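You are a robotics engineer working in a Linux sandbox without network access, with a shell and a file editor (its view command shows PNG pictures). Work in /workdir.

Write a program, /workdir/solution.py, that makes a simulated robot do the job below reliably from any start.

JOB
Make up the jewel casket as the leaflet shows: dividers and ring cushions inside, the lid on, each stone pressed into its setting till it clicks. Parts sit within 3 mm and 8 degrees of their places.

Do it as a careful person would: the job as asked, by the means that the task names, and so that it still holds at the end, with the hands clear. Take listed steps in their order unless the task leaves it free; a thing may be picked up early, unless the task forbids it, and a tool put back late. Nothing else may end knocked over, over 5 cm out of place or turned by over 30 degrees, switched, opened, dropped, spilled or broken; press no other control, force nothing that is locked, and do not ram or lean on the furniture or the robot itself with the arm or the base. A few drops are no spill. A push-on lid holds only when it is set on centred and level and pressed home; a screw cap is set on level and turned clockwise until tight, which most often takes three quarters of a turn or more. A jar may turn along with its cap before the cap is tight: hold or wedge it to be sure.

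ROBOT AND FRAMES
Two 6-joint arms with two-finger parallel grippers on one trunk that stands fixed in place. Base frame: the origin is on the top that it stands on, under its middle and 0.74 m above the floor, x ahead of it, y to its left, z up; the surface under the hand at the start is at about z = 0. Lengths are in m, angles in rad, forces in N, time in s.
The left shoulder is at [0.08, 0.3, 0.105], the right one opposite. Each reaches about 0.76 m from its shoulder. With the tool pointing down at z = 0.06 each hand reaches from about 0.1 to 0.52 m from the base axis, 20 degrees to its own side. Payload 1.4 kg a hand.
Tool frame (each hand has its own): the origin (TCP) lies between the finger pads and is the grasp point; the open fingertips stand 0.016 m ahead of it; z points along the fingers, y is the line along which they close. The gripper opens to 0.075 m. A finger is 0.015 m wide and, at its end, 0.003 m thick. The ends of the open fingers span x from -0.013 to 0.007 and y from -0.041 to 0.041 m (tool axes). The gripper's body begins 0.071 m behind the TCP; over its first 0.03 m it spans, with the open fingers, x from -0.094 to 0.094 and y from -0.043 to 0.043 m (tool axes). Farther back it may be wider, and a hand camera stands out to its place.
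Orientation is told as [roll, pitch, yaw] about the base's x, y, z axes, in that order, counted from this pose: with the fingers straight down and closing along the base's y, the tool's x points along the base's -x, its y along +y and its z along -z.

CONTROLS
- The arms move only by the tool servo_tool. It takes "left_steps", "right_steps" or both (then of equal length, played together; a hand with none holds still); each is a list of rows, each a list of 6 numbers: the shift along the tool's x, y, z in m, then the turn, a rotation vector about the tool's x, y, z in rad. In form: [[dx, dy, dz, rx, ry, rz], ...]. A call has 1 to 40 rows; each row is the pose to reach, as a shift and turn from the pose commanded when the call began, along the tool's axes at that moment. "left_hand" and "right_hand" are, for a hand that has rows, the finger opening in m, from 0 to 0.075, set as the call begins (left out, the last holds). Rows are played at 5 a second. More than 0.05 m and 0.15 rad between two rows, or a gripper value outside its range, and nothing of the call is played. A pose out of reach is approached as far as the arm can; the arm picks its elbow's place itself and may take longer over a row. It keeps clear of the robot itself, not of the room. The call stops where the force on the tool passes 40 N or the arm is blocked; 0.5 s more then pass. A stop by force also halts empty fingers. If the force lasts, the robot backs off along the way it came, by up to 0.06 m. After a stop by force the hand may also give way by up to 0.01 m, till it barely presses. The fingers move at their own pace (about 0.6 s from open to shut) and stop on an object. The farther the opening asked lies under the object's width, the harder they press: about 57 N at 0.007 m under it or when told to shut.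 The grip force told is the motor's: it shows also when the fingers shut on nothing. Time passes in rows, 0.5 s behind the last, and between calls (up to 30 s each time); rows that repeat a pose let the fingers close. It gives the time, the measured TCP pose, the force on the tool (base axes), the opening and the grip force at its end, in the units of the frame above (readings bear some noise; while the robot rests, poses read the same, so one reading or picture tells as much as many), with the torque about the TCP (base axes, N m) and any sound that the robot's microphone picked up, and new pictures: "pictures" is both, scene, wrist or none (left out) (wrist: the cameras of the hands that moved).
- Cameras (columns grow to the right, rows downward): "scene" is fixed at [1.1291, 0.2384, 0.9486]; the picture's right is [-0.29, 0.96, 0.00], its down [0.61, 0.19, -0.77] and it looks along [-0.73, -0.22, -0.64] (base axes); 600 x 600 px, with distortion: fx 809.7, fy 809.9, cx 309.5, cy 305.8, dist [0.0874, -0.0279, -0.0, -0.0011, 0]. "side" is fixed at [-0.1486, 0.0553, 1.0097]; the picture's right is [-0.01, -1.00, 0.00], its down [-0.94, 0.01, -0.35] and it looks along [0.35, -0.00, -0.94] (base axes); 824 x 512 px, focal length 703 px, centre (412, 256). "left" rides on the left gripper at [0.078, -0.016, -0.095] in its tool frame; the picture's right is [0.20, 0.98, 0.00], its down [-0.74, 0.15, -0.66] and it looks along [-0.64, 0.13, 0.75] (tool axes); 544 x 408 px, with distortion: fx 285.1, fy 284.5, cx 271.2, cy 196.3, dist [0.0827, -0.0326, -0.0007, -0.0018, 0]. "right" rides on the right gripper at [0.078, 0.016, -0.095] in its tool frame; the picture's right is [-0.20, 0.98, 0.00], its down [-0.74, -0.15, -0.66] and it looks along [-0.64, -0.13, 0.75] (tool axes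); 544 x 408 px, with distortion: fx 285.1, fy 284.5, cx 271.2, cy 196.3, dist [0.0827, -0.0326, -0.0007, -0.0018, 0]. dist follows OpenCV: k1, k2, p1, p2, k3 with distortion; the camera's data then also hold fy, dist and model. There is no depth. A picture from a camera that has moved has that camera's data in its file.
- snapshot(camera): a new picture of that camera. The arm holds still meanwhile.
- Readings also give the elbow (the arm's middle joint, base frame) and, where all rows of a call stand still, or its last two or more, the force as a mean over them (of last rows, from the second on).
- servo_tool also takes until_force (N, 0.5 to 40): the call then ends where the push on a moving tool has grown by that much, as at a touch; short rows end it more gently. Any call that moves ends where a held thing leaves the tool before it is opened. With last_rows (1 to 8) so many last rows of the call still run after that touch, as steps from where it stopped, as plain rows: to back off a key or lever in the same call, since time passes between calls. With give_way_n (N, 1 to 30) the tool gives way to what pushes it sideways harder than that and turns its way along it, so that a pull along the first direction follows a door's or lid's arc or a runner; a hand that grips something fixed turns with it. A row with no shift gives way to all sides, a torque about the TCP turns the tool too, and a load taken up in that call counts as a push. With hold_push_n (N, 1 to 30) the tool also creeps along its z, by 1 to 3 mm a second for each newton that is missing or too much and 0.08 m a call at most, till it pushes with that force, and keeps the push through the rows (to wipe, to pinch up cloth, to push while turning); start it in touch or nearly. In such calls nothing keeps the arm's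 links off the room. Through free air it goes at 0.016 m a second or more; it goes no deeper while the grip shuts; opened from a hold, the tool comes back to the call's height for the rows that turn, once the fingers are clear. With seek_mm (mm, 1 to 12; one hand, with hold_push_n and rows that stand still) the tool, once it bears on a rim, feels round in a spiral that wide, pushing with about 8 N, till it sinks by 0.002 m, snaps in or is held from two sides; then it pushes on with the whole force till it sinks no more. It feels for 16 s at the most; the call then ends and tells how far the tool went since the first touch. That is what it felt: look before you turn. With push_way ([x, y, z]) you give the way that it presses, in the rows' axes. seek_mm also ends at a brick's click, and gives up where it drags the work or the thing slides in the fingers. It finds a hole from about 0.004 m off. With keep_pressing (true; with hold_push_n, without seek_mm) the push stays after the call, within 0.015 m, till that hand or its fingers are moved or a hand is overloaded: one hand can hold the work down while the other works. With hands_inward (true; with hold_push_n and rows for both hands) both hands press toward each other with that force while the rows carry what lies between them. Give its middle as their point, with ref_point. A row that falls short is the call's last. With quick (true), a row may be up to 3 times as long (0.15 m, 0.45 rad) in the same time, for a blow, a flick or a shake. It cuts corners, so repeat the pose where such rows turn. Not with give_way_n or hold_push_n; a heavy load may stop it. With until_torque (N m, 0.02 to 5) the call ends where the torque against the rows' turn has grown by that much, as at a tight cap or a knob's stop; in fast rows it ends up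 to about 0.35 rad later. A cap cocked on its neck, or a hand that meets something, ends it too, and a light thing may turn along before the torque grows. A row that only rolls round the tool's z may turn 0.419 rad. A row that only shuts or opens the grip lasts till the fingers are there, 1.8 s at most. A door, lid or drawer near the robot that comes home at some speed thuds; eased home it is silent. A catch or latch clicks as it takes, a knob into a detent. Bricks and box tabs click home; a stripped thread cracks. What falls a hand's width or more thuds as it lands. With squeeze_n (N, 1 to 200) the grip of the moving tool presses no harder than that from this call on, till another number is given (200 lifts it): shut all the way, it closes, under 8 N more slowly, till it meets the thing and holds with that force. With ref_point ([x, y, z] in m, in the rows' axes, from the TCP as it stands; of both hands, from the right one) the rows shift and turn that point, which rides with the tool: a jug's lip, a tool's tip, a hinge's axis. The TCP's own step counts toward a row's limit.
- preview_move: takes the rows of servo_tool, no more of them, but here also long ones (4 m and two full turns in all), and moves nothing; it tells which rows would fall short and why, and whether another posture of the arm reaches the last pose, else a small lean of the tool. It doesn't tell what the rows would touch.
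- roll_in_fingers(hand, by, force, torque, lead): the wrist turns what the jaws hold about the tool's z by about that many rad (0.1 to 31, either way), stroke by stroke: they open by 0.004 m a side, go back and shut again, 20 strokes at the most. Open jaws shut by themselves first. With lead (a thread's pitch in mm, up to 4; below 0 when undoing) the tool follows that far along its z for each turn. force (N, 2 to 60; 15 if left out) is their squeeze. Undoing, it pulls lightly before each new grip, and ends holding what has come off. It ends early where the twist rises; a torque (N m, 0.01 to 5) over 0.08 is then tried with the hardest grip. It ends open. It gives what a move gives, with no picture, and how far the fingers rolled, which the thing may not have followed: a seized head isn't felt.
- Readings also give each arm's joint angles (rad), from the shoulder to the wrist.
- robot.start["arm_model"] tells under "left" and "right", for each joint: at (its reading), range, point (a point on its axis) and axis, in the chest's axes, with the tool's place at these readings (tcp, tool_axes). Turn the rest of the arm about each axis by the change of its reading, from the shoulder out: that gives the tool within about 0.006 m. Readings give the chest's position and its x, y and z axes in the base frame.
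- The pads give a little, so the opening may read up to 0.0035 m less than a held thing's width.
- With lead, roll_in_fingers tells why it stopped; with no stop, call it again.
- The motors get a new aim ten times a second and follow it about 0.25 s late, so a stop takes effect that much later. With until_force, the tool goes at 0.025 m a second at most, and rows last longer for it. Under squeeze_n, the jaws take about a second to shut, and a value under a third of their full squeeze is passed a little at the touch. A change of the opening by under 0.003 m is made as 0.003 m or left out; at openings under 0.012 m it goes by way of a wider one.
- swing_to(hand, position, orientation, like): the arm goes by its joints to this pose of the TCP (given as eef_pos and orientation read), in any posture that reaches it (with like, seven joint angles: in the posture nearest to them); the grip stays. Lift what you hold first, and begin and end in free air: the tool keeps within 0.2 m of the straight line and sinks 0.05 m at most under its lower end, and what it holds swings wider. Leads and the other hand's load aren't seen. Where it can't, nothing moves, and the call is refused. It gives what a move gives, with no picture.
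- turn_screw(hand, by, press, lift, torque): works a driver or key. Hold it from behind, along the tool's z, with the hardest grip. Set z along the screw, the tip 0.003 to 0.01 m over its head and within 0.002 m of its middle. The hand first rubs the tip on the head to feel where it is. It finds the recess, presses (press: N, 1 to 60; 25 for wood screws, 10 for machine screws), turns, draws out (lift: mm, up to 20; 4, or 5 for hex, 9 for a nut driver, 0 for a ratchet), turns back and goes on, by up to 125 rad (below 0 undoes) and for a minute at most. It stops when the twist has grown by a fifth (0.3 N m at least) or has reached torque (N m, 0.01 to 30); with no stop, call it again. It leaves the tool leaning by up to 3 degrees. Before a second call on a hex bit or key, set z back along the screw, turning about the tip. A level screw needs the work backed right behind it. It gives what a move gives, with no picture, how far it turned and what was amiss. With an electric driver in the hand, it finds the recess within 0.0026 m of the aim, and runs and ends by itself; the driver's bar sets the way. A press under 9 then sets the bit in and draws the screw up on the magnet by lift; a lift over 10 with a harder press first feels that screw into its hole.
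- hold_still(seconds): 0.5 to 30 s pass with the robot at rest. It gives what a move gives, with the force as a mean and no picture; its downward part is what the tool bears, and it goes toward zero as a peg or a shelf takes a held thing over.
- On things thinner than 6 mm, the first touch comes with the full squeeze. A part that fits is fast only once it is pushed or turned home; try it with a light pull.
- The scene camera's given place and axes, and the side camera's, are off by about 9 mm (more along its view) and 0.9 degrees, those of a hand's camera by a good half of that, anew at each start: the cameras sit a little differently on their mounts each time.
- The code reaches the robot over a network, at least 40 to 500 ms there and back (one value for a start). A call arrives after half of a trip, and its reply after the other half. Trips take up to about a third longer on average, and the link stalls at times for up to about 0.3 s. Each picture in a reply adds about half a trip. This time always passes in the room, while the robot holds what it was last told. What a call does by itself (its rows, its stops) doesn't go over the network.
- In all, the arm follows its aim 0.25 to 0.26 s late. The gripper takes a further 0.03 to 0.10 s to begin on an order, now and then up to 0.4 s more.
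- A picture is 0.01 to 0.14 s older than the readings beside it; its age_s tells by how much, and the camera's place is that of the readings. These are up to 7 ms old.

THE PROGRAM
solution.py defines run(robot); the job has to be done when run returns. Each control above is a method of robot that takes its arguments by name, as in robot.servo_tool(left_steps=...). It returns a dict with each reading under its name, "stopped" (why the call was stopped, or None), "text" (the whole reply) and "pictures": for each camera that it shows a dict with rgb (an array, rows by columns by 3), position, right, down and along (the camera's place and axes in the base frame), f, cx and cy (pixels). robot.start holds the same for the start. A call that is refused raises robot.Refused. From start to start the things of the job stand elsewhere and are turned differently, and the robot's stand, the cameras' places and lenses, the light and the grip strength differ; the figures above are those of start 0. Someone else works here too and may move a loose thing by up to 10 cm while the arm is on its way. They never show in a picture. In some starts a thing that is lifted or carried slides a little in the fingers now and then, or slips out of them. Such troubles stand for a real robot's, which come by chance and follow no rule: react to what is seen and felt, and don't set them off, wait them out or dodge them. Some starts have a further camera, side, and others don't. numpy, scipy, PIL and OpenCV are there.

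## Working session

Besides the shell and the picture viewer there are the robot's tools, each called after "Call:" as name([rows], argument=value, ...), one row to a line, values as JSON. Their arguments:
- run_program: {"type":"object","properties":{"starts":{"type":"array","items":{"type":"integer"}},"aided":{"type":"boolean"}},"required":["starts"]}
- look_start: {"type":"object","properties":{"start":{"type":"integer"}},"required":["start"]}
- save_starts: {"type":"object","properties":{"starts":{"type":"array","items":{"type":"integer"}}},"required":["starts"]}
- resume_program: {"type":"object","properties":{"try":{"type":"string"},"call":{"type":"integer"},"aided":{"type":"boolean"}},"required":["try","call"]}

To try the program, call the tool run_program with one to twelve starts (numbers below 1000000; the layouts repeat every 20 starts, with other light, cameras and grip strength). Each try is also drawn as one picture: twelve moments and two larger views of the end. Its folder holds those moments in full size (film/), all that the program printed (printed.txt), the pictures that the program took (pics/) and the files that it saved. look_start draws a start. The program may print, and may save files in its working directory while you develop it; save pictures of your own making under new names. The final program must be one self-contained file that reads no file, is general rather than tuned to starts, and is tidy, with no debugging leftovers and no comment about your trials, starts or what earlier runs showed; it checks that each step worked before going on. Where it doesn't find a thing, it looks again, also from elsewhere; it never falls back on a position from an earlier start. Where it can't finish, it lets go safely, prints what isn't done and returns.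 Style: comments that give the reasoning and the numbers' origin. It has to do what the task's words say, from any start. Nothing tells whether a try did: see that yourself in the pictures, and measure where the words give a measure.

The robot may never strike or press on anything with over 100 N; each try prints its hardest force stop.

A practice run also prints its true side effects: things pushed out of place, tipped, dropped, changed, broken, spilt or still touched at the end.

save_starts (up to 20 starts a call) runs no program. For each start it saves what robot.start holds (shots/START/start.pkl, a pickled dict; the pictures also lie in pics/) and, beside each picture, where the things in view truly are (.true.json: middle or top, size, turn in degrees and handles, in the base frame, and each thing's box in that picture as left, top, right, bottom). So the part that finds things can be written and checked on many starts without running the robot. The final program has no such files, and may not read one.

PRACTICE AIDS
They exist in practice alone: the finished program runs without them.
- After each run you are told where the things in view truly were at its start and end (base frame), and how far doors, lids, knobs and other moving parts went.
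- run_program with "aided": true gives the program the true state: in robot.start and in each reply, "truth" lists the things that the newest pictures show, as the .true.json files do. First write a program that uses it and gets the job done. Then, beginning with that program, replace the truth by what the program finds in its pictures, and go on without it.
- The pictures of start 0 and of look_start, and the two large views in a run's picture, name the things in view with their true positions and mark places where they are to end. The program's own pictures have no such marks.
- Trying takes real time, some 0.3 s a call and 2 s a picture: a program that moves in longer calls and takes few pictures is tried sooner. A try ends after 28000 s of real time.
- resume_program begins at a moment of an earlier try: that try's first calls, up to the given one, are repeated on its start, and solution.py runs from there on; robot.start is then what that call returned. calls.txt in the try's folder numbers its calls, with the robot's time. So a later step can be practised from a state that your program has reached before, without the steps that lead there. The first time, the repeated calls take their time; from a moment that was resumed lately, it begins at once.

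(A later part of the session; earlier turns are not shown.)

```bash
cd /workdir; cat src/50_parts.py
```

```text
# ---------------------------------------------------------------- the parts of the kit
# A part's own frame has its origin in the middle of its foot, and x along its length.

BEZEL_TOP, KNOB_TOP = 11.8, 29.8  # mm over the lid's foot
SETTING_DEPTH = 2.8  # mm from the top of a bezel down to the foot of its stone

# The tool's pose in the part's frame, the width between the pads, whether the part has to be set
# down and taken anew before it can go in, and how much worse it is than the ideal grip.
Grip = collections.namedtuple('Grip', 'pose width rough fault')
SHALLOW = 1.5  # the fault of a grip that only catches a millimetre or two of a divider's edges


def grip(point, depth, width, azimuth=0, lean=0, roll=0, rough=False, fault=0.0):
    """A grip whose fingertips reach some depth past a point (mm and degrees). Leaning turns the
    hand about the line along which it closes, so the pads still lie flat; rolling does not."""
    turned = (pose(np.multiply(point, MM), UP * azimuth * DEG) @ pose(turn=(0, lean * DEG, 0))
              @ pose(turn=(roll * DEG, 0, 0)))
    return Grip(turned @ tool_pose(UP * (FINGERTIP - depth * MM)), width * MM, rough or roll != 0,
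                fault + abs(lean) / 60 + abs(roll) / 30 + 0.3 * rough)


def stone_grips(corners, turns):
    """Upright, the tips end 5.7 mm over the stone's foot: on its girdle, yet above the setting.
    From the side or from below they only have to get past its middle. Only a grip across the
    flats is exact; the others serve to get a stone out of a tight place or on to its foot."""
    grips = []
    for azimuth in range(0, 360 // turns, 15):
        width = round(np.ptp(apply(flat(0, 0, 0, -azimuth * DEG), corners)[:, 1]) / MM)
        square = azimuth % 90 == 0
        grips += [grip((0, 0, 7), 3.5, 14, azimuth, roll=roll) for roll in (-90, 90)]  # foot to top
        for lean in range(-180, 180, 6 if square else 18):
            above = abs(lean) < 45
            # Rolled any further, a pad would slide off the dome.
            rolls = (6, 12) if above else (12, 22) if lean % 18 == 0 else ()
            grips += [grip((0, 0, 7), depth, width, azimuth, lean, roll, azimuth != 0,
                           0.1 * (not above and depth < 2) + 0.3 * (not square))
                      for depth in ([max(1.3 - abs(lean) / 10, 0.4)] if above else [1.3, 3.5])
                      for roll in [0] + [side * roll for roll in rolls for side in (-1, 1) if square]]
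    return grips


def cushion_grips():
    """End to end, by the upper half: the fingers then stay above the dividers."""
    return [grip((0, 0, 11), 0, across, azimuth, lean, roll, azimuth == 0)
            for azimuth, across in ((90, 39), (0, 36)) for lean in range(-180, 180, 6)
            for roll in (0, -10, 10, -20, 20, -30, 30)]


def divider_grips(half, ideal):
    """Deep, so that the divider does not pivot, and beside its middle, where the other one
    crosses. The ideal place is given along the tool's x, which points toward the camera.

    If it does not stand on its foot, it is taken by its edges or from below, and near an end, with
    the fingers' broad backs outward. That leaves room for the hand that it is passed on to. On a
    floor, the tips can only go as deep as 1 mm over its lowest corner."""
    grips = [grip((x, 0, 22), 14, 3, lean=lean, fault=abs(x - ideal) / 60)
             for x in (-22, -12, 12, 22) for lean in range(-24, 25, 6)]
    ways = [(180, 0, 1, 3, 0), (-90, 0, 6, 22, 0), (90, 0, 6, 22, 0)] + [
        (side, slope, 11 * abs(np.sin(slope * DEG)) + 0.4, 22, SHALLOW)
        for side in (-90, 90) for slope in range(-42, 43, 3)]
    for x, lean in itertools.product((half - 11, half - 26, 11 - half), range(-30, 31, 15)):
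        for side, slope, depth, width, fault in ways:
            way = grip((x, 0, 0), depth, width, 0, lean, slope, True, fault + (half - x) / 200)
            grips.append(way._replace(pose=pose(UP * 11 * MM, (side * DEG, 0, 0)) @ way.pose))
    return grips


def by_edges(part, tool):
    """Whether a part is a divider that lies with its edges toward the pads."""
    return part.kind in DIVIDERS and abs(tool[:3, 1] @ part.place[:3, 2]) > 0.5


def knob_grips():
    return [grip((0, 0, 22), 4.5, 21, azimuth, lean)
            for azimuth in range(0, 180, 15) for lean in range(-18, 19, 6)]


class Kind:
    """A kind of part. Its seats are (x, y, z, yaw) in mm and degrees, in the frame of the casket or
    of the lid. It looks the same after 1 / turns of a full turn. The last stretch of its way in,
    the lead, has to be straight down. Tilted by one of the rests, it can lie on a level top."""

    def __init__(self, name, corners, seats, turns, grips, lead, rests=(0,), marks=None,
                 squeeze=200):
        self.name, self.corners, self.grips = name, corners, grips
        self.marks, self.squeeze = marks, squeeze
        self.seats = [flat(x * MM, y * MM, z * MM, yaw * DEG) for x, y, z, yaw in seats]
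        self.turns = flat(0, 0, 0, np.arange(turns) * 2 * np.pi / turns)
        self.lead, self.rests = lead * MM, np.array(rests) * DEG
        self.size = corners.max(0)  # half length, half width and height
        self.middle = UP * self.size[2] / 2
        self.radius = np.median(length(corners - self.middle))
        self.round = turns > 4

    def outline(self, margin):
        """Its half sizes from above with a margin, in mm, as a box takes them."""
        a, b = self.size[:2] / MM + margin
        return a, None if self.round else b


def divider(name, half, seats, ideal):
    corners = block(-half, half, -1.5, 1.5, 0, 22)
    return Kind(name, corners, seats, 2, divider_grips(half, ideal), 33,
                marks=[Solid(corners, 'divider')])


def stone(name, corners, settings, turns, top=BEZEL_TOP):
    """It can lie on its foot, its girdle, the slope of its dome and its very top."""
    return Kind(name, corners, [(x, y, top - SETTING_DEPTH, 0) for x, y in settings], turns,
                stone_grips(corners, turns), 6, (0, 90, 135, 180))


def bezel(shape, middle, top=BEZEL_TOP):
    return Solid(stack((shape + middle, top - 3.3), (shape + middle, top)), 'gold')


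CORNER_SETTINGS = list(itertools.product((-50, 50), (-29, 29)))
OVAL_SETTINGS, SQUARE_SETTINGS = [(0, -30), (0, 30)], [(-36, 0), (36, 0)]
BEZELS = ([bezel(oval(8.6, 8.6), middle) for middle in CORNER_SETTINGS]
          + [bezel(oval(12.56, 8.6), middle) for middle in OVAL_SETTINGS]
          + [bezel(cut_square(8.63, 2.4), middle) for middle in SQUARE_SETTINGS]
          + [bezel(oval(9.5, 9.5), (0, 0), KNOB_TOP)])

LONG_DIVIDER = divider('long divider', 63.5, [(0, 0, 16, 90)], -12)
SHORT_DIVIDER = divider('short divider', 41.5, [(0, -22, 16, 0), (0, 22, 16, 0)], 12)
CUSHION = Kind('cushion', rounded_block(19.2, 17.55, 19.6, 4.1),
               [(-20.2, 0, 16, 90), (20.2, 0, 16, 90)], 2, cushion_grips(), 22, (0, 90, 180),
               squeeze=20)  # narrows the foam by 4 mm, which eases it between the dividers
LID = Kind('lid', np.vstack([block(-68, 68, -46.65, 46.65, 0, 8.5), BEZELS[-1].corners]),
           [(0, 0, 40, 90)], 2, knob_grips(), 10, marks=BEZELS)
TURQUOISE = stone('turquoise', cabochon(6.85, 6.85), CORNER_SETTINGS, 48)
CARNELIAN = stone('carnelian', cabochon(11, 6.9), OVAL_SETTINGS, 2)
LAPIS = stone('lapis', stack((cut_square(7.08, 1.85), 0), (cut_square(7.08, 1.85), 8.8),
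                             (cut_square(3.1, 0.8), 14)), SQUARE_SETTINGS, 4)
AMETHYST = stone('amethyst', cabochon(7.95, 7.95), [(0, 0)], 48, top=KNOB_TOP)
DIVIDERS = [LONG_DIVIDER, SHORT_DIVIDER]
STONES = [TURQUOISE, CARNELIAN, LAPIS, AMETHYST]
KIT = DIVIDERS + [CUSHION, LID] + STONES  # in the leaflet's order


class Part:
    """One part, and where it is believed to be."""

    def __init__(self, kind, place, whole=True):
        self.kind, self.place = kind, place
        self.whole = whole  # whether all of it was in view when it was spotted
        self.hold = None  # its pose in the tool frame, while a hand has it
        self.seat = None  # its number among the kind's seats, once it is fitted
        self.misses = 0  # the views in a row that should have shown it and did not
        self.seen_from = np.inf  # the distance of the view that placed it
        self.sure = True  # which way up it lies
        self.perched = False  # whether it was left on a seat that it did not go into
        self.doubts = 0.0  # whether it is real: 1 for each time that no grip was found
        self.fumbles = 0  # the tries in a row that did not get it off its place

    @property
    def middle(self):
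        return apply(self.place, self.kind.middle)

    @property
    def corners(self):
        return apply(self.place, self.kind.corners)

    def obstacles(self, doubt=2):
        """Loose parts count as 2 mm larger, since some have only been seen from afar."""
        margin = doubt if self.seat is None else 0.5
        outline = self.kind.outline(margin)
        if self.kind is LID:
            return [box(self.place, *outline, 0, BEZEL_TOP), box(self.place, 11, None, 0, KNOB_TOP)]
        return [box(self.place, *outline, 0, self.kind.size[2] / MM + margin)]

    def share_in_sight(self, view, obstacles):
        """How much of it a view has to show, if it is still there."""
        points = self.middle + (self.corners - self.middle)[::1 + len(self.kind.corners) // 20] * 0.8
        shown = view.shows(view.project(points), 8) & (length(points - view.eye) < 0.3)
        for obstacle in obstacles:
            if shown.any() and obstacle.top > self.middle[2]:
                shown &= ~obstacle.hides(points, view.eye)
        return shown.mean()


class Panel(Part):
    """The lid or a divider: flat parts, which are found by the edges of their marks."""

    def _fit(self, views, guess, covariance, reaches):
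        fit = Fit(views, self.kind.marks, guess, covariance, reaches, slack=0.4 * MM)
        fit.place = pose(fit.shifts[-1]) @ fit.place  # as the last view has it
        return fit

    def _upright_fit(self, views, height, reaches):
        return self._fit(views, level(self.place, height),
                         spread((4 * MM, 4 * MM, 0.3 * MM), np.array([0.2, 0.2, 4]) * DEG), reaches)

    def locate(self, views, floors, neighbours=(), reaches=(8, 5, 3, 2, 2)):
        """Fits its pose to some views, as standing on a floor unless they clearly say otherwise.
        Gives whether it was found."""
        height = min((floor.top for floor in floors), key=lambda top: abs(top - self.place[2, 3]))
        fit = self._upright_fit(views, height, reaches)
        if fit.quality < 0.55:
            free = self._fit(views, self.place, spread(4 * MM, 5 * DEG), reaches)
            fit = free if free.quality > fit.quality + 0.15 else fit
        if len(views) > 1: note('    locate', None, None, kind=self.kind.name, tilt=round(tilt_of(fit.place) / DEG, 1), n=fit.count, share=round(fit.share, 2), q=round(fit.quality, 2))  #D
        if fit.count > 25 and fit.share > 0.45:
            self.place = fit.place
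            return True
        return False

    def follow(self, view, floors):
        """Whether a view shows it. Only views about as near as the best so far move it."""
        distance, before = length(self.middle - view.eye), self.place
        if distance > 0.33 or not self.locate([view], floors):
            return False
        if distance > 1.2 * self.seen_from:
            self.place = before
        self.seen_from = min(self.seen_from, distance)
        return True

    def confirm(self, view, floors):
        """Whether what was spotted in a view is truly such a part."""
        self.seen_from = length(self.middle - view.eye)
        return self.locate([view], floors, reaches=(14, 10, 7, 5, 3, 2, 2))

    def in_hand(self, view, tool):
        """Its pose in the tool frame as a view shows it, or None. The pads fix all but the
        slide and the pivot between them; the lid's round knob can also spin and tip."""
        turn = (3, 5, 3) if self.kind is LID else (10, 5, 1) if by_edges(self, tool) else (0.3, 3, 0.15)
        axes = np.kron(np.eye(2), self.hold[:3, :3])  # from its own axes to the tool's
        covariance = axes.T @ spread(np.array([2, 0.3, 2]) * MM, np.array(turn) * DEG) @ axes
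        fit = self._fit([view], tool @ self.hold, covariance, (12, 8, 5, 3, 2, 2))
        note('    in hand', None, None, n=fit.count, share=round(fit.share, 2), q=round(fit.quality, 2))  #D
        return inverse(tool) @ fit.place if fit.count > 20 and fit.share > 0.4 else None


class FallenDivider(Panel):
    """A divider that has left its clips. It may stand, lie or lean, on anything."""

    def _notch(self, view):
        """How much darker a view shows it where its notches should be than along the other edge.
        The long divider has two in its upper half, and a short one has one in its lower half."""
        face = np.sign((view.eye - self.middle) @ self.place[:, 1][:3]) * 1.5
        places, height = ((-22, 22), 16.5) if self.kind is LONG_DIVIDER else ((0,), 5.5)
        x, z = np.meshgrid(np.arange(-7, 7.1, 0.5), np.arange(-3, 3.1), indexing='ij')
        darker = 0.0
        for along, (middle, sign) in itertools.product(places, ((height, 1), (22 - height, -1))):
            pixels = view.project(apply(self.place, np.stack(
                [along + x, np.full_like(x, face), middle + z], -1) * MM))
            if view.shows(pixels).all():
                reds = view.sample(pixels)[..., 0].mean(1)
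                darker += sign * (1 - reds[8:-8].min() / np.median(reds))
        return darker * abs(unit(view.eye - self.middle) @ self.place[:3, 1])

    def locate(self, views, floors, neighbours=(), reaches=None):
        """Fits its pose from several rolls about its length. The notches tell which edge is up."""
        fits = [self._fit(views, self.place @ pose(self.kind.middle, (roll * DEG, 0, 0))
                          @ pose(-self.kind.middle), spread(8 * MM, np.array([20, 10, 10]) * DEG),
                          (14, 10, 7, 5, 3, 2, 2)) for roll in range(0, 180, 30)]
        fit = max(fits, key=lambda fit: fit.quality)
        note('    fallen', None, None, views=len(views), tilt=round(tilt_of(fit.place) / DEG), n=fit.count, share=round(fit.share, 2), q=[round(f.quality, 2) for f in fits])  #D
        if fit.count < 25 or fit.share < 0.45:
            return False
        self.place = fit.place
        # If it stands, it more likely stands on its foot.
        darker = sum(self._notch(view) for view in views) + 0.08 * self.place[2, 2]
        if darker < 0:
            self.place = self.place @ pose(2 * self.kind.middle, (np.pi, 0, 0))
        self.sure = abs(darker) > 0.15
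        note('    notch', None, None, darker=round(darker, 2), part=self)  #D
        return True


class Lump(Part):
    """A stone or a cushion, found by its colour. It may lie any way up."""

    def blob_in(self, view):
        size = self.kind.radius / length(self.middle - view.eye)
        blobs = [blob for blob in find_blobs(view, self.kind.name)
                 if blob.miss(self.middle) < self.kind.size[0] + 5 * MM
                 and (blob.vivid or 0.7 < blob.radius / size < 1.3)]
        return min(blobs, key=lambda blob: blob.miss(self.middle), default=None)

    def follow(self, view, floors):
        """Whether a view shows it. Only steep views about as near as the best so far move it."""
        blob, distance = self.blob_in(view), length(self.middle - view.eye)
        if (blob and blob.ray[2] < -0.7 and distance < 1.2 * self.seen_from
                and blob.before(floors, self.middle).whole > 0.8
                and blob.radius * distance < 1.35 * self.kind.radius):  # else two have merged
            self.place = pose(blob.at_height(self.middle[2]) - self.middle) @ self.place
            self.seen_from = min(self.seen_from, distance)
        return blob is not None

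    confirm = follow

    def _guesses(self, middles, tilts):
        """Poses with these middles and tilts, tipped every way over each of its sides."""
        spins = [0] if self.kind.round else range(0, 360 // len(self.kind.turns), 90)
        return [pose(middle, UP * azimuth * DEG) @ pose(turn=(0, tilt, 0))
                @ pose(-self.kind.middle, UP * spin * DEG)
                for middle in middles for tilt in tilts for spin in spins
                for azimuth in (range(0, 360, 45) if 0 < tilt < np.pi else [0, 30, 60])]

    def _unlikeliness(self, places, floors, neighbours):
        """What poses cost beyond their fit. Any pose but the upright one is charged 12, about what
        it gains on the outlines by having more freedom. A pose is charged 45 more if it would fall:
        it has to lie at rest on the floor under its middle, or else lean on something."""
        kind = self.kind
        skin = apply(places, np.vstack([kind.corners * (scale, scale, 1) for scale in (1, 0.5, 0)]))
        lowest, tilts = skin[..., 2].min(1), tilt_of(places)
        below = apply(places, kind.middle) * (1, 1, 0) + np.outer(lowest, UP)
        borne = np.any([(np.abs(floor.top - lowest) < 2 * MM) & (floor.distance(below) < 2 * MM)
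                        for floor in floors], 0)
        steady = np.abs(tilts[:, None] - kind.rests).min(1) < 5 * DEG
        gaps = np.min([np.where(thing.top > lowest + 3 * MM, thing.distance(skin).min(1), np.inf)
                       for thing in floors + neighbours
                       if thing.distance(self.middle) < 3 * kind.radius or thing is floors[0]], 0)
        possible = (borne & steady | (gaps < 2.5 * MM) & (tilts > 5 * DEG)) & (gaps > -4 * MM)
        if self.perched:  # it may stand cocked in the bezel, which then hides the edge of its foot
            possible = steady | (tilts < 35 * DEG)
        return 12 * (tilts > DEG) + 45 * ~possible + 20 * (kind is CUSHION) * (tilts > 60 * DEG)

    def _bare_foot(self, place, blob):
        """Whether the foot, in this pose, faces the eye and is evenly shaded there, as a flat face
        is. An outline hardly tells the top from the foot."""
        if unit(place[:3, 3] - blob.eye) @ place[:3, 2] < 0.35:
            return False
        rings = np.vstack([oval(*self.kind.size[:2] * scale, 12) for scale in (0.2, 0.45, 0.7)])
        shades = blob.view.sample(blob.view.project(apply(place, np.c_[rings, np.zeros(36)]))[None])
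        return shades.sum(2).std() < 0.08 * shades.sum(2).mean()

    def locate(self, views, floors, neighbours):
        """Fits its pose to some close views, starting from every way it might lie. Gives whether
        it was found; it is sure if no pose with another side up fits nearly as well."""
        kind, blobs = self.kind, [self.blob_in(view) for view in views]
        if blobs[-1] is None:
            return False
        middle = crossing([blob for blob in blobs if blob], self.middle)
        blobs = [blob.before(floors + neighbours, middle) for blob in blobs if blob]
        if blobs[-1].whole < 0.25:
            return False
        blobs = [blob for blob in blobs if blob.whole >= 0.25]
        heights = np.unique([floor.top for floor in floors if floor.distance(middle) < 4 * kind.radius]
                            + [0])
        middles = [middle] if len(blobs) > 1 else [blobs[0].at_height(height + kind.middle[2])
                                                   for height in heights]
        at_rest = kind.rests, spread(5 * MM, (0.002, 0.002, 0.5))  # may only turn about the upright
        leaning = np.array([30, 140]) * DEG, spread(5 * MM, 0.4)
        fits = [fit_blobs(kind.corners, blobs, self._guesses(middles, tilts), covariance, heights)
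                for tilts, covariance in (at_rest, leaning)]
        places, costs = (np.concatenate(column) for column in zip(*fits))
        costs += self._unlikeliness(places, floors, neighbours)
        costs -= [15 * sum(self._bare_foot(place, blob) for blob in blobs) for place in places]
        place = places[costs.argmin()]
        rival = costs[places[:, :3, 2] @ place[:3, 2] < np.cos(25 * DEG)].min()
        note('    locate', None, None, kind=self.kind.name, planes=[len(b.normals) for b in blobs], cost=round(costs.min()), margin=round(rival - costs.min()), tilt=round(tilt_of(place) / DEG))  #D
        if costs.min() > 3 * sum(len(blob.normals) for blob in blobs) + 20:
            return False
        if kind.round and tilt_of(place) > 5 * DEG:  # lets its y, where the pads go, lie level
            place = place @ flat(0, 0, 0, np.arctan2(place[2, 1], place[2, 0]))
        self.place, self.sure = place, rival > costs.min() + 15
        return True


# ---------------------------------------------------------------- spotting parts in a view

def spot_lumps(view, kind, floors):
    """A part for each plump patch that has the kind's colour, and its size if it rests on a floor."""
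    for blob in find_blobs(view, kind.name):
        if not blob.vivid or blob.whole < 0.6 or blob.fill < 0.75 or blob.ray[2] > -0.3:
            continue
        found = []
        for floor in floors:
            middle = blob.at_height(floor.top + kind.middle[2])
            radius = blob.radius * length(middle - view.eye)
            if (floor.distance(middle - kind.middle) < kind.size[1]
                    and all(other.distance(middle) > 0 and not other.hides(middle, view.eye)
                            for other in floors)):
                found.append((abs(np.log(radius / kind.radius)), middle))
        error, middle = min(found, key=lambda entry: entry[0], default=(np.inf, None))
        if error < 0.3 and length(middle - view.eye) < 0.4:
            view.spot = blob, error  #D
            yield Lump(kind, pose(middle - kind.middle))


def spot_dividers(view):
    """A part for each long, narrow piece of wood on the mat."""
    step = 1.5 * MM
    colours, valid, points = view.plan(MAT_TOP + 11 * MM, (0, 0), MAT_HALF + 0.02, step)
    behind = view.eye + (points - view.eye) * (view.eye[2] - MAT_TOP) / (view.eye[2] - points[..., 2:])
    wood = (valid & (redness(colours) > 0.15) & (blueness(colours) < -0.15)
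            & (np.abs(behind[..., :2]) < MAT_HALF - 3 * MM).all(-1)
            & ~FRAME_BOX.hides(behind, view.eye, 3 * MM) & ~CASKET_BOX.hides(behind, view.eye, 3 * MM))
    labels = cv2.connectedComponents(wood.astype(np.uint8))[1]
    cut_off = labels[cv2.dilate((~valid).astype(np.uint8), np.ones((3, 3))) > 0]
    for label in np.flatnonzero(np.bincount(labels.ravel())[1:] > 80) + 1:
        cells = points[labels == label]
        axis = np.linalg.eigh(np.cov(cells.T))[1][:, -1]
        along, across = (cells - cells.mean(0)) @ axis, (cells - cells.mean(0)) @ np.cross(UP, axis)
        # Seen aslant, a divider's height adds to its length.
        ray = cells.mean(0) - view.eye
        half = (np.ptp(along) - abs(ray @ axis / ray[2]) * 18 * MM) / 2
        middle = cells.mean(0) + axis * (along.max() + along.min()) / 2
        for kind in DIVIDERS:
            least = 12 * MM if label in cut_off else kind.size[0] - 8 * MM
            if least < half < kind.size[0] + 8 * MM and across.std() < min(15 * MM, along.std() / 2):
                yield Panel(kind, flat(*middle[:2], MAT_TOP, np.arctan2(axis[1], axis[0])),
                            label not in cut_off)


def spot_fallen_divider(view, kind):
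    """A part for the place where the dividers' wood, which is redder than all other, lies most like
    a divider's face: on the mat or on the casket."""
    step, found = 2 * MM, []

    def pattern(yaw):
        x, y = np.abs(turned_grid(kind.size[0] + 16 * MM, step, yaw))
        face = (x < kind.size[0] - 2 * MM) & (y < 7 * MM)
        around = np.abs(corner_distance(x - kind.size[0], y - 11 * MM) - 8 * MM) < 4 * MM
        return (face / face.sum() - around / around.sum()).astype(np.float32)

    for height in (MAT_TOP + 4 * MM, 30 * MM, RIM_TOP):
        colours, valid, points = view.plan(height, (0, 0), MAT_HALF + 0.04, step)
        wood = (np.abs(redness(colours) - 0.45) < 0.15) & (blueness(colours) < -0.1)
        score, cell, yaw = best_pattern_match(wood, valid, pattern, np.arange(0, 180, 6) * DEG)
        found.append((score, pose(points[cell], UP * yaw) @ pose(turn=(np.pi / 2, 0, 0))))
    score, place = max(found, key=lambda entry: entry[0])
    note('    spot', None, None, kind=kind.name, scores=[round(s, 2) for s, _ in found], at=place[:3, 3] * 1e3)  #D
    if score > 0.45:
        yield FallenDivider(kind, place @ pose(-kind.middle))


def spot_lid(view):
    """A part for the place where gold lies most like the lid's bezels."""
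    step = 2.5 * MM
    colours, valid, points = view.plan(MAT_TOP + 7 * MM, view.eye, (0.3, 0.3), step)
    gold = np.clip((-blueness(colours) - 0.2 - np.abs(redness(colours) - 0.1)) / 0.2, 0, 1)

    def pattern(yaw):
        x, y = turned_grid(0.085, step, yaw)
        rings = np.any([np.hypot(x / MM - u, y / MM - v) < 9
                        for u, v in CORNER_SETTINGS + OVAL_SETTINGS + SQUARE_SETTINGS], 0)
        plate = (np.abs(x) < 62 * MM) & (np.abs(y) < 41 * MM) & (np.hypot(x, y) > 20 * MM) & ~rings
        return (rings / rings.sum() - plate / plate.sum()).astype(np.float32)

    score, cell, yaw = best_pattern_match(gold, valid, pattern, np.arange(0, 180, 5) * DEG)
    if score > 0.15:
        yield Panel(LID, flat(*points[cell][:2], MAT_TOP - 4 * MM, yaw))
```

```bash
cd /workdir; cat src/60_bench.py
```

```text
# ---------------------------------------------------------------- the bench

TABLE_CELLS = np.array(list(itertools.product(np.arange(-0.28, 0.29, 0.02),
                                              np.arange(-0.54, 0.55, 0.02), [MAT_TOP])))


class Bench:
    """What is known of the bench and the things on it, and the looking that keeps it known."""

    def __init__(self, robot):
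        self.arms = [Arm(robot, 'right'), Arm(robot, 'left')]
        self.casket = np.eye(4)  # it has about 1 mm of play in its frame
        self.lid = None  # the part, once it is on the casket
        self.leaflet = None
        self.parts = []
        self.glimpses = []  # what looked like a part, but was too far off or not wholly in view
        self.clips = []
        self.surveyed = False  # from then on, a divider that is missed has left its clips

    def loose(self, kind):
        return [part for part in self.parts if part.kind is kind and part.seat is None]

    def free_seats(self, kind):
        taken = [part.seat for part in self.parts if part.kind is kind]
        return [seat for seat in range(len(kind.seats)) if seat not in taken]

    def seat_pose(self, kind, seat):
        return (self.lid.place if kind in STONES else self.casket) @ kind.seats[seat]

    def seat_under(self, part):
        """The free seat that a part has at least begun to sink into, or None."""
        for seat in self.free_seats(part.kind):
            off = part.middle - apply(self.seat_pose(part.kind, seat), part.kind.middle)
            if length(off[:2]) < 12 * MM and off[2] < part.kind.lead - 3 * MM:
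                return seat
        return None

    def missing(self, kind):
        return sum(part.doubts < 1 for part in self.loose(kind)) < len(self.free_seats(kind))

    # ------------------------------------------------------------ what is in the way

    def furniture(self):
        """The tall things. Until the leaflet is located, it counts as wide and near."""
        things = [box(self.arms[0].calibration.base, radius, None, 0, top)  # the robot's mast
                  for radius, top in ((50, 45), (40, 95), (22, 1000))]
        for arm in self.arms:
            things += [box(pose(arm.foot), 40, None, 0, 60), box(pose(arm.foot), 55, None, 60, 160)]
        place, half = (flat(0.135, 0), 300) if self.leaflet is None else (self.leaflet, 215)
        easel = place @ pose(turn=(0, LEAFLET_LEAN, 0)) @ pose((0.1, 0, 0))
        workbench = flat(0, 0.78)  # stands on the table, 0.27 m beyond the end of the mat
        return things + [box(easel, 102, half, -100, LEAFLET_LENGTH / MM),
                         box(workbench, 600, 200, 0, 165)]

    def floors(self):
        """The level tops that a part may rest on. A stone that misses its setting stays perched
        on the bezel, which is 1.7 mm wider all round."""
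        inside = [box(self.casket, 42, 64, 12, 16)]
        if self.lid:
            inside = [box(self.lid.place, 68, 46.65, -28, 8.5)] + [
                box(self.seat_pose(kind, seat), *kind.outline(1.7), -9, SETTING_DEPTH)
                for kind in STONES for seat in self.free_seats(kind)]
        return [TABLE_BOX, MAT_BOX] + inside + FRAME_BARS

    def walls(self):
        return four_walls(self.casket, 47, 69, 5, 46)

    def land(self, part):
        """Takes a dropped part to stand on what is below it; the search for it begins there.
        A divider will have fallen over, and has to be spotted anew."""
        if part.kind in DIVIDERS:
            self.forget(part)
        tops = [thing.top for thing in self.floors() + self.walls()
                if thing.distance(np.r_[part.middle[:2], thing.top]) < part.kind.size[1]]
        part.place = level(part.place, max(tops, default=0))

    def obstacles(self, but=None):
        """All that stands still, but for one part."""
        parts = [part for part in self.parts if part is not but and part.hold is None]
        return (self.furniture() + self.floors() + self.walls() + self.clips
                + [obstacle for part in parts for obstacle in part.obstacles()])

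    # ------------------------------------------------------------ moving the arms about

    def park(self, arm):
        """Brings an arm out to its own side, clear of the other one and of the workbench."""
        outward = 1 if arm.side == 'left' else -1
        aside = np.clip(0.5 - abs(arm.foot[1]), 0, 0.1) if arm.placed else 0.05
        place = tool_pose(arm.foot + (FREE_RADIUS, outward * aside, 0.16), outward * aside * 6)
        if length(arm.tool[:3, 3] - place[:3, 3]) > 0.03:
            arm.swing(arm.posture(place), self.furniture() if self.leaflet is not None else [])

    def partner(self, arm):
        return self.arms[1 - self.arms.index(arm)]

    def make_way(self, arm):
        self.park(self.partner(arm))

    def go(self, arm, target, **options):
        self.make_way(arm)
        arm.travel(target, self.furniture(), **options)

    # ------------------------------------------------------------ looking

    def look(self, arm):
        """Takes a picture and learns all that it can tell."""
        view = arm.picture()
        clear = view
        if arm.load is not None:
            arm.load.place = arm.tool @ arm.load.hold
            clear = view.without([arm.load.corners], 8)
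        self._track(arm, clear)
        view.camera = clear.camera
        if arm.load is not None:
            arm.load.place = arm.tool @ arm.load.hold
        self._follow_casket(clear)
        self._follow_parts(clear)
        return view

    def alone(self, part, view):
        """The view without the parts whose patches of colour might merge with a part's own."""
        alike = [part.kind] + [AMETHYST] * (part.kind is LAPIS)
        return view.without([other.corners for other in self.parts
                             if other.kind in alike and other is not part], 2)

    def locate(self, part, views):
        neighbours = self.walls() + self.clips + [
            obstacle for other in self.parts if other is not part for obstacle in other.obstacles(0)]
        return part.locate([self.alone(part, view) for view in views], self.floors(), neighbours)

    def _track(self, arm, view):
        """Corrects the arm's calibration by the outlines of the mat and the frame. Two thirds of
        them usually match; if fewer do, the calibration may be worse than it believes."""
        untouched = all(part.seat is None and part.hold is None for part in self.parts)
        marks = [MAT, FRAME] + ([OPENING] + RIBS if untouched else [])
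        ahead = carry_twist(pose(-apply(arm.tool, (0, 0, 0.05))))[:3]

        def fit_within(doubt):
            pixels = np.sqrt(np.linalg.eigvalsh(ahead @ doubt @ ahead.T).max()) * view.focal[0] / 0.2
            reaches = [reach for reach in (20, 14, 10) if reach < 5 * pixels] + [6, 4, 3, 2, 2]
            return Fit([view], marks, np.eye(4), doubt, reaches, hidden_on_bench)

        fit = fit_within(arm.calibration.doubt(arm.angles))
        if fit.share < 0.6:
            wider = fit_within(arm.calibration.doubt(arm.angles) * 30)
            note('    wider', None, None, share=round(fit.share, 2), wider=round(wider.share, 2))  #D
            if wider.share > fit.share + 0.2:
                fit = wider
                arm.calibration.covariance *= 30
        before = arm.tool  #D
        if fit.count > 30 and fit.share > 0.3:
            arm.calibration.correct(arm.angles, fit)
            view.camera = arm.tool @ arm.mount
        note('    track', arm, before, n=fit.count, share=round(fit.share, 2))  #D

    def _follow_casket(self, view):
        """Fits the casket, or the lid on it, to this very view. What is left of the calibration's
        error then shifts hand and target alike."""
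        covariance = spread((MM, MM, 0.4 * MM), np.array([0.15, 0.15, 0.6]) * DEG)
        fitted = [part for part in self.parts if part.seat is not None]
        if length(view.eye) > 0.3:
            return
        if self.lid:
            stones = [part.corners for part in fitted if part.kind in STONES]
            guess = level(self.lid.place, LID.seats[0][2, 3])
            fit = Fit([view.without(stones, 2)], BEZELS, guess, covariance, (5, 3, 2, 2))
        else:
            fit = Fit([view], [OPENING] + RIBS, level(self.casket, 0), covariance, (5, 3, 2, 2),
                      hidden_on_bench)
        note('    casket', None, None, lid=bool(self.lid), n=fit.count, share=round(fit.share, 2), at=to_twist(fit.place) * np.r_[[1e3] * 3, [1 / DEG] * 3])  #D
        if fit.count < 40 or fit.share < 0.35:
            return
        if self.lid:
            self.lid.place = fit.place
        else:
            self.casket = fit.place
        for part in fitted:
            if part is not self.lid and (part.kind in STONES) == bool(self.lid):
                part.place = self.seat_pose(part.kind, part.seat)

    def _follow_parts(self, view):
        """Keeps the list of loose parts true, since someone may move them."""
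        floors, screens = self.floors(), self.walls() + self.furniture()
        for part in [part for part in self.parts if part.seat is None and part.hold is None]:
            if part.follow(view, floors) or part.follow(self.alone(part, view), floors):
                part.misses = 0
            elif part.share_in_sight(view, self.obstacles(part)) > 0.8:
                part.misses += 2 if length(part.middle - view.eye) < 0.22 else 1
                if part.misses >= 2:
                    note('    lost', None, None, kind=part.kind.name, at=part.middle * 1e3)  #D
                    self.forget(part)
        spotted = [part for kind in [CUSHION] + STONES if self.free_seats(kind)
                   for part in spot_lumps(view, kind, floors)]
        missed = [kind for kind in DIVIDERS if self.missing(kind)]
        if missed and self.surveyed:
            rest = view.without([part.corners for part in self.parts if part.kind in DIVIDERS], 1)
            spotted += [part for kind in missed for part in spot_fallen_divider(rest, kind)]
            spotted += [FallenDivider(part.kind, part.place, part.whole)
                        for part in spot_dividers(rest) if part.kind in missed]
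        elif missed:
            spotted += spot_dividers(view)
        if self.missing(LID):
            spotted += spot_lid(view)
        for part in spotted:
            if self._known(part, view) or any(screen.hides(part.middle, view.eye, 3 * MM)
                                              for screen in screens):
                continue
            if part.whole and part.confirm(view, floors):
                note('    new', None, None, kind=part.kind.name, at=part.middle * 1e3)  #D
                self._add(part)
            elif self._unexplained(part):
                note('    glimpse', None, None, kind=part.kind.name, at=part.middle * 1e3)  #D
                self.glimpses.append(part)

    def _unexplained(self, glimpse):
        return self.missing(glimpse.kind) and all(
            obstacle.distance(glimpse.middle) > 12 * MM
            for part in self.parts for obstacle in part.obstacles())

    def _known(self, part, view):
        """Whether what was spotted is a known part, or a mere reflection or shadow on one."""
        ray = unit(part.middle - view.eye)
        for other in self.parts:
            beside = length(np.cross(other.middle - view.eye, ray))
            if other.kind is part.kind and beside < min(other.kind.radius, 0.02) + 5 * MM:
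                return True
            if (isinstance(part, Lump) and other.kind is not LID
                    and other.obstacles()[0].hides(part.middle, view.eye)):
                return True
        return False

    def forget(self, part):
        self.parts = [other for other in self.parts if other is not part]

    def count_as_fitted(self, part, seat):
        """A view may have missed the part in its seat meanwhile, or taken it for a second one."""
        part.seat = seat
        self.parts = [other for other in self.parts if other.kind is not part.kind
                      or length(other.middle - part.middle) > 10 * MM] + [part]

    def _add(self, part):
        part.doubts = 0.0 if self.missing(part.kind) else 0.9  # one too many, unless one was moved
        self.parts.append(part)
        if part.kind in DIVIDERS and not self.surveyed:  # it stands in two clips, which stay behind
            self.clips += [box(part.place @ flat(end * (part.kind.size[0] - 10 * MM), 0), 7, 8.5, 0, 8)
                           for end in (-1, 1)]

    # ------------------------------------------------------------ searching

    def _place(self, arm, view):
        """If a view shows the whole casket, the arm works in the bench frame from then on.
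        Gives whether it does, and else where a part of the casket was glimpsed."""
        place, share = spot_casket(view, (0.3, 0))
        fit = Fit([view], [OPENING, FRAME], place, spread(0.01, 0.08), (14, 10, 7, 5, 3),
                  hidden_on_bench)
        if share > 0.6 and fit.share > 0.5:
            middle = apply(fit.place, UP * 0.03)
            arm.calibration.base = inverse(flat(*middle[:2], 0, yaw_of(fit.place)))
            arm.placed = True
            view.camera = arm.tool @ arm.mount
            self._track(arm, view)
            arm.balance_colours(view)
        return arm.placed, [place[:3, 3]] if share > 0.15 else []

    def _find_casket(self, arm):
        """Looks for the casket, at first in the base frame."""
        # Both arms have to reach it, so it stands near the middle line, about 0.3 m ahead.
        guesses = ([apply(inverse(other.calibration.base), (0, 0, 0))
                    for other in self.arms if other.placed]
                   + [np.array([0.29, y, 0]) for y in (-0.07, 0.08, -0.22, 0.22)])
        for _ in range(9):
            angles = arm.aim_at(guesses.pop(0), 0.17) if guesses else None
            if angles is None:
                continue
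            arm.swing(angles, [], gap=WIDE_OPEN)
            view = arm.picture()
            placed, hints = self._place(arm, view)
            if placed:
                return view
            guesses = hints + guesses
        raise Trouble(f'the {arm.side} camera did not find the casket')

    def _chances(self, view, points=TABLE_CELLS, size=15 * MM):
        """For each point, the chance that a view finds a part of this half length there. It has to
        show it whole. Up to 0.27 m away, nine in ten are recognised; at 0.37 m, hardly any."""
        around = points + np.c_[oval(size, size, 6), np.zeros(6)][:, None]
        shown = view.shows(view.project(around), 10).all(0)
        for screen in [CASKET_BOX] + self.furniture():
            shown[shown] = ~screen.hides(points[shown], view.eye, 8 * MM)
        return shown * np.clip(9 * (0.37 - length(points - view.eye)), 0, 0.9)

    def _stands(self):
        """Postures all over the bench to look from, each with its arm and the view it would give."""
        furniture = self.furniture()
        for arm in self.arms:
            blank, hand = arm.blank_view(), arm.hand()
            for x, y, roll in itertools.product((-0.2, -0.13, -0.06, 0.02, 0.1),
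                                                np.arange(-0.4, 0.41, 0.1), (-1.3, 0, 1.3)):
                aim = np.array([x, y, 0])
                angles = arm.aim_at(aim, 0.16, roll) if 0.13 < length(aim - arm.foot) < 0.46 else None
                tool = None if angles is None else arm.calibration.tool(angles)
                if tool is not None and clearance(tool, hand, furniture) > 0.02:
                    view = copy.copy(blank)
                    view.camera = tool @ arm.mount
                    yield arm, angles, view

    def _roam(self, weights):
        """Moves one hand at a time to where it shows a glimpsed part, or else the most of what is
        still unseen, and yields its arm. The weights tell how much each cell of the table matters."""
        stands, arm = list(self._stands()), None
        chances = [self._chances(view) for _, _, view in stands]
        weights = weights * np.all([thing.distance(TABLE_CELLS) > 0 for thing in self.furniture()], 0)
        while stands:
            gains = np.array(chances) @ weights / weights.sum()
            self.glimpses = [part for part in self.glimpses if self._unexplained(part)]
            if self.glimpses:
                part = self.glimpses.pop()
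                gains += [self._chances(view, part.middle[None], part.kind.size[0])[0] * 5
                          for _, _, view in stands]
            best = np.argmax(gains * [1.5 if other is arm else 1 for other, _, _ in stands])
            arm, angles, _ = stands.pop(best)
            weights = weights * (1 - chances.pop(best))
            self.make_way(arm)
            arm.swing(angles, self.furniture(), gap=WIDE_OPEN)
            yield arm

    def survey(self):
        """Locates the casket, the leaflet and, as far as possible, every part."""
        views = []
        for arm in self.arms:
            views.append(self._find_casket(arm))
            self.park(arm)
        stops = self._roam(0.05 + (np.abs(TABLE_CELLS[:, :2]) < (0.2, 0.4)).all(1))
        for arm in itertools.islice(stops, 8):
            views.append(arm.picture())
            self._track(arm, views[-1])
        self.leaflet = spot_leaflet(views)
        for view in views:
            self._follow_parts(view)
        for _ in range(14):
            if any(self.missing(kind) for kind in KIT):
                self.look(next(stops))
        self.surveyed = True

    def search(self, kind, near):
        """Looks for a part that is not where it was, from there outward. With others of its kind
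        at hand, the search is only to learn whether it lies in their way, and ends sooner."""
        stops = self._roam(1 / (0.1 + length(TABLE_CELLS - near)) ** 3)
        for _ in range(5 if self.loose(kind) else 24):
            if self.missing(kind):
                self.look(next(stops))
        if not self.loose(kind):
            raise Trouble(f'no {kind.name} is to be seen')
```

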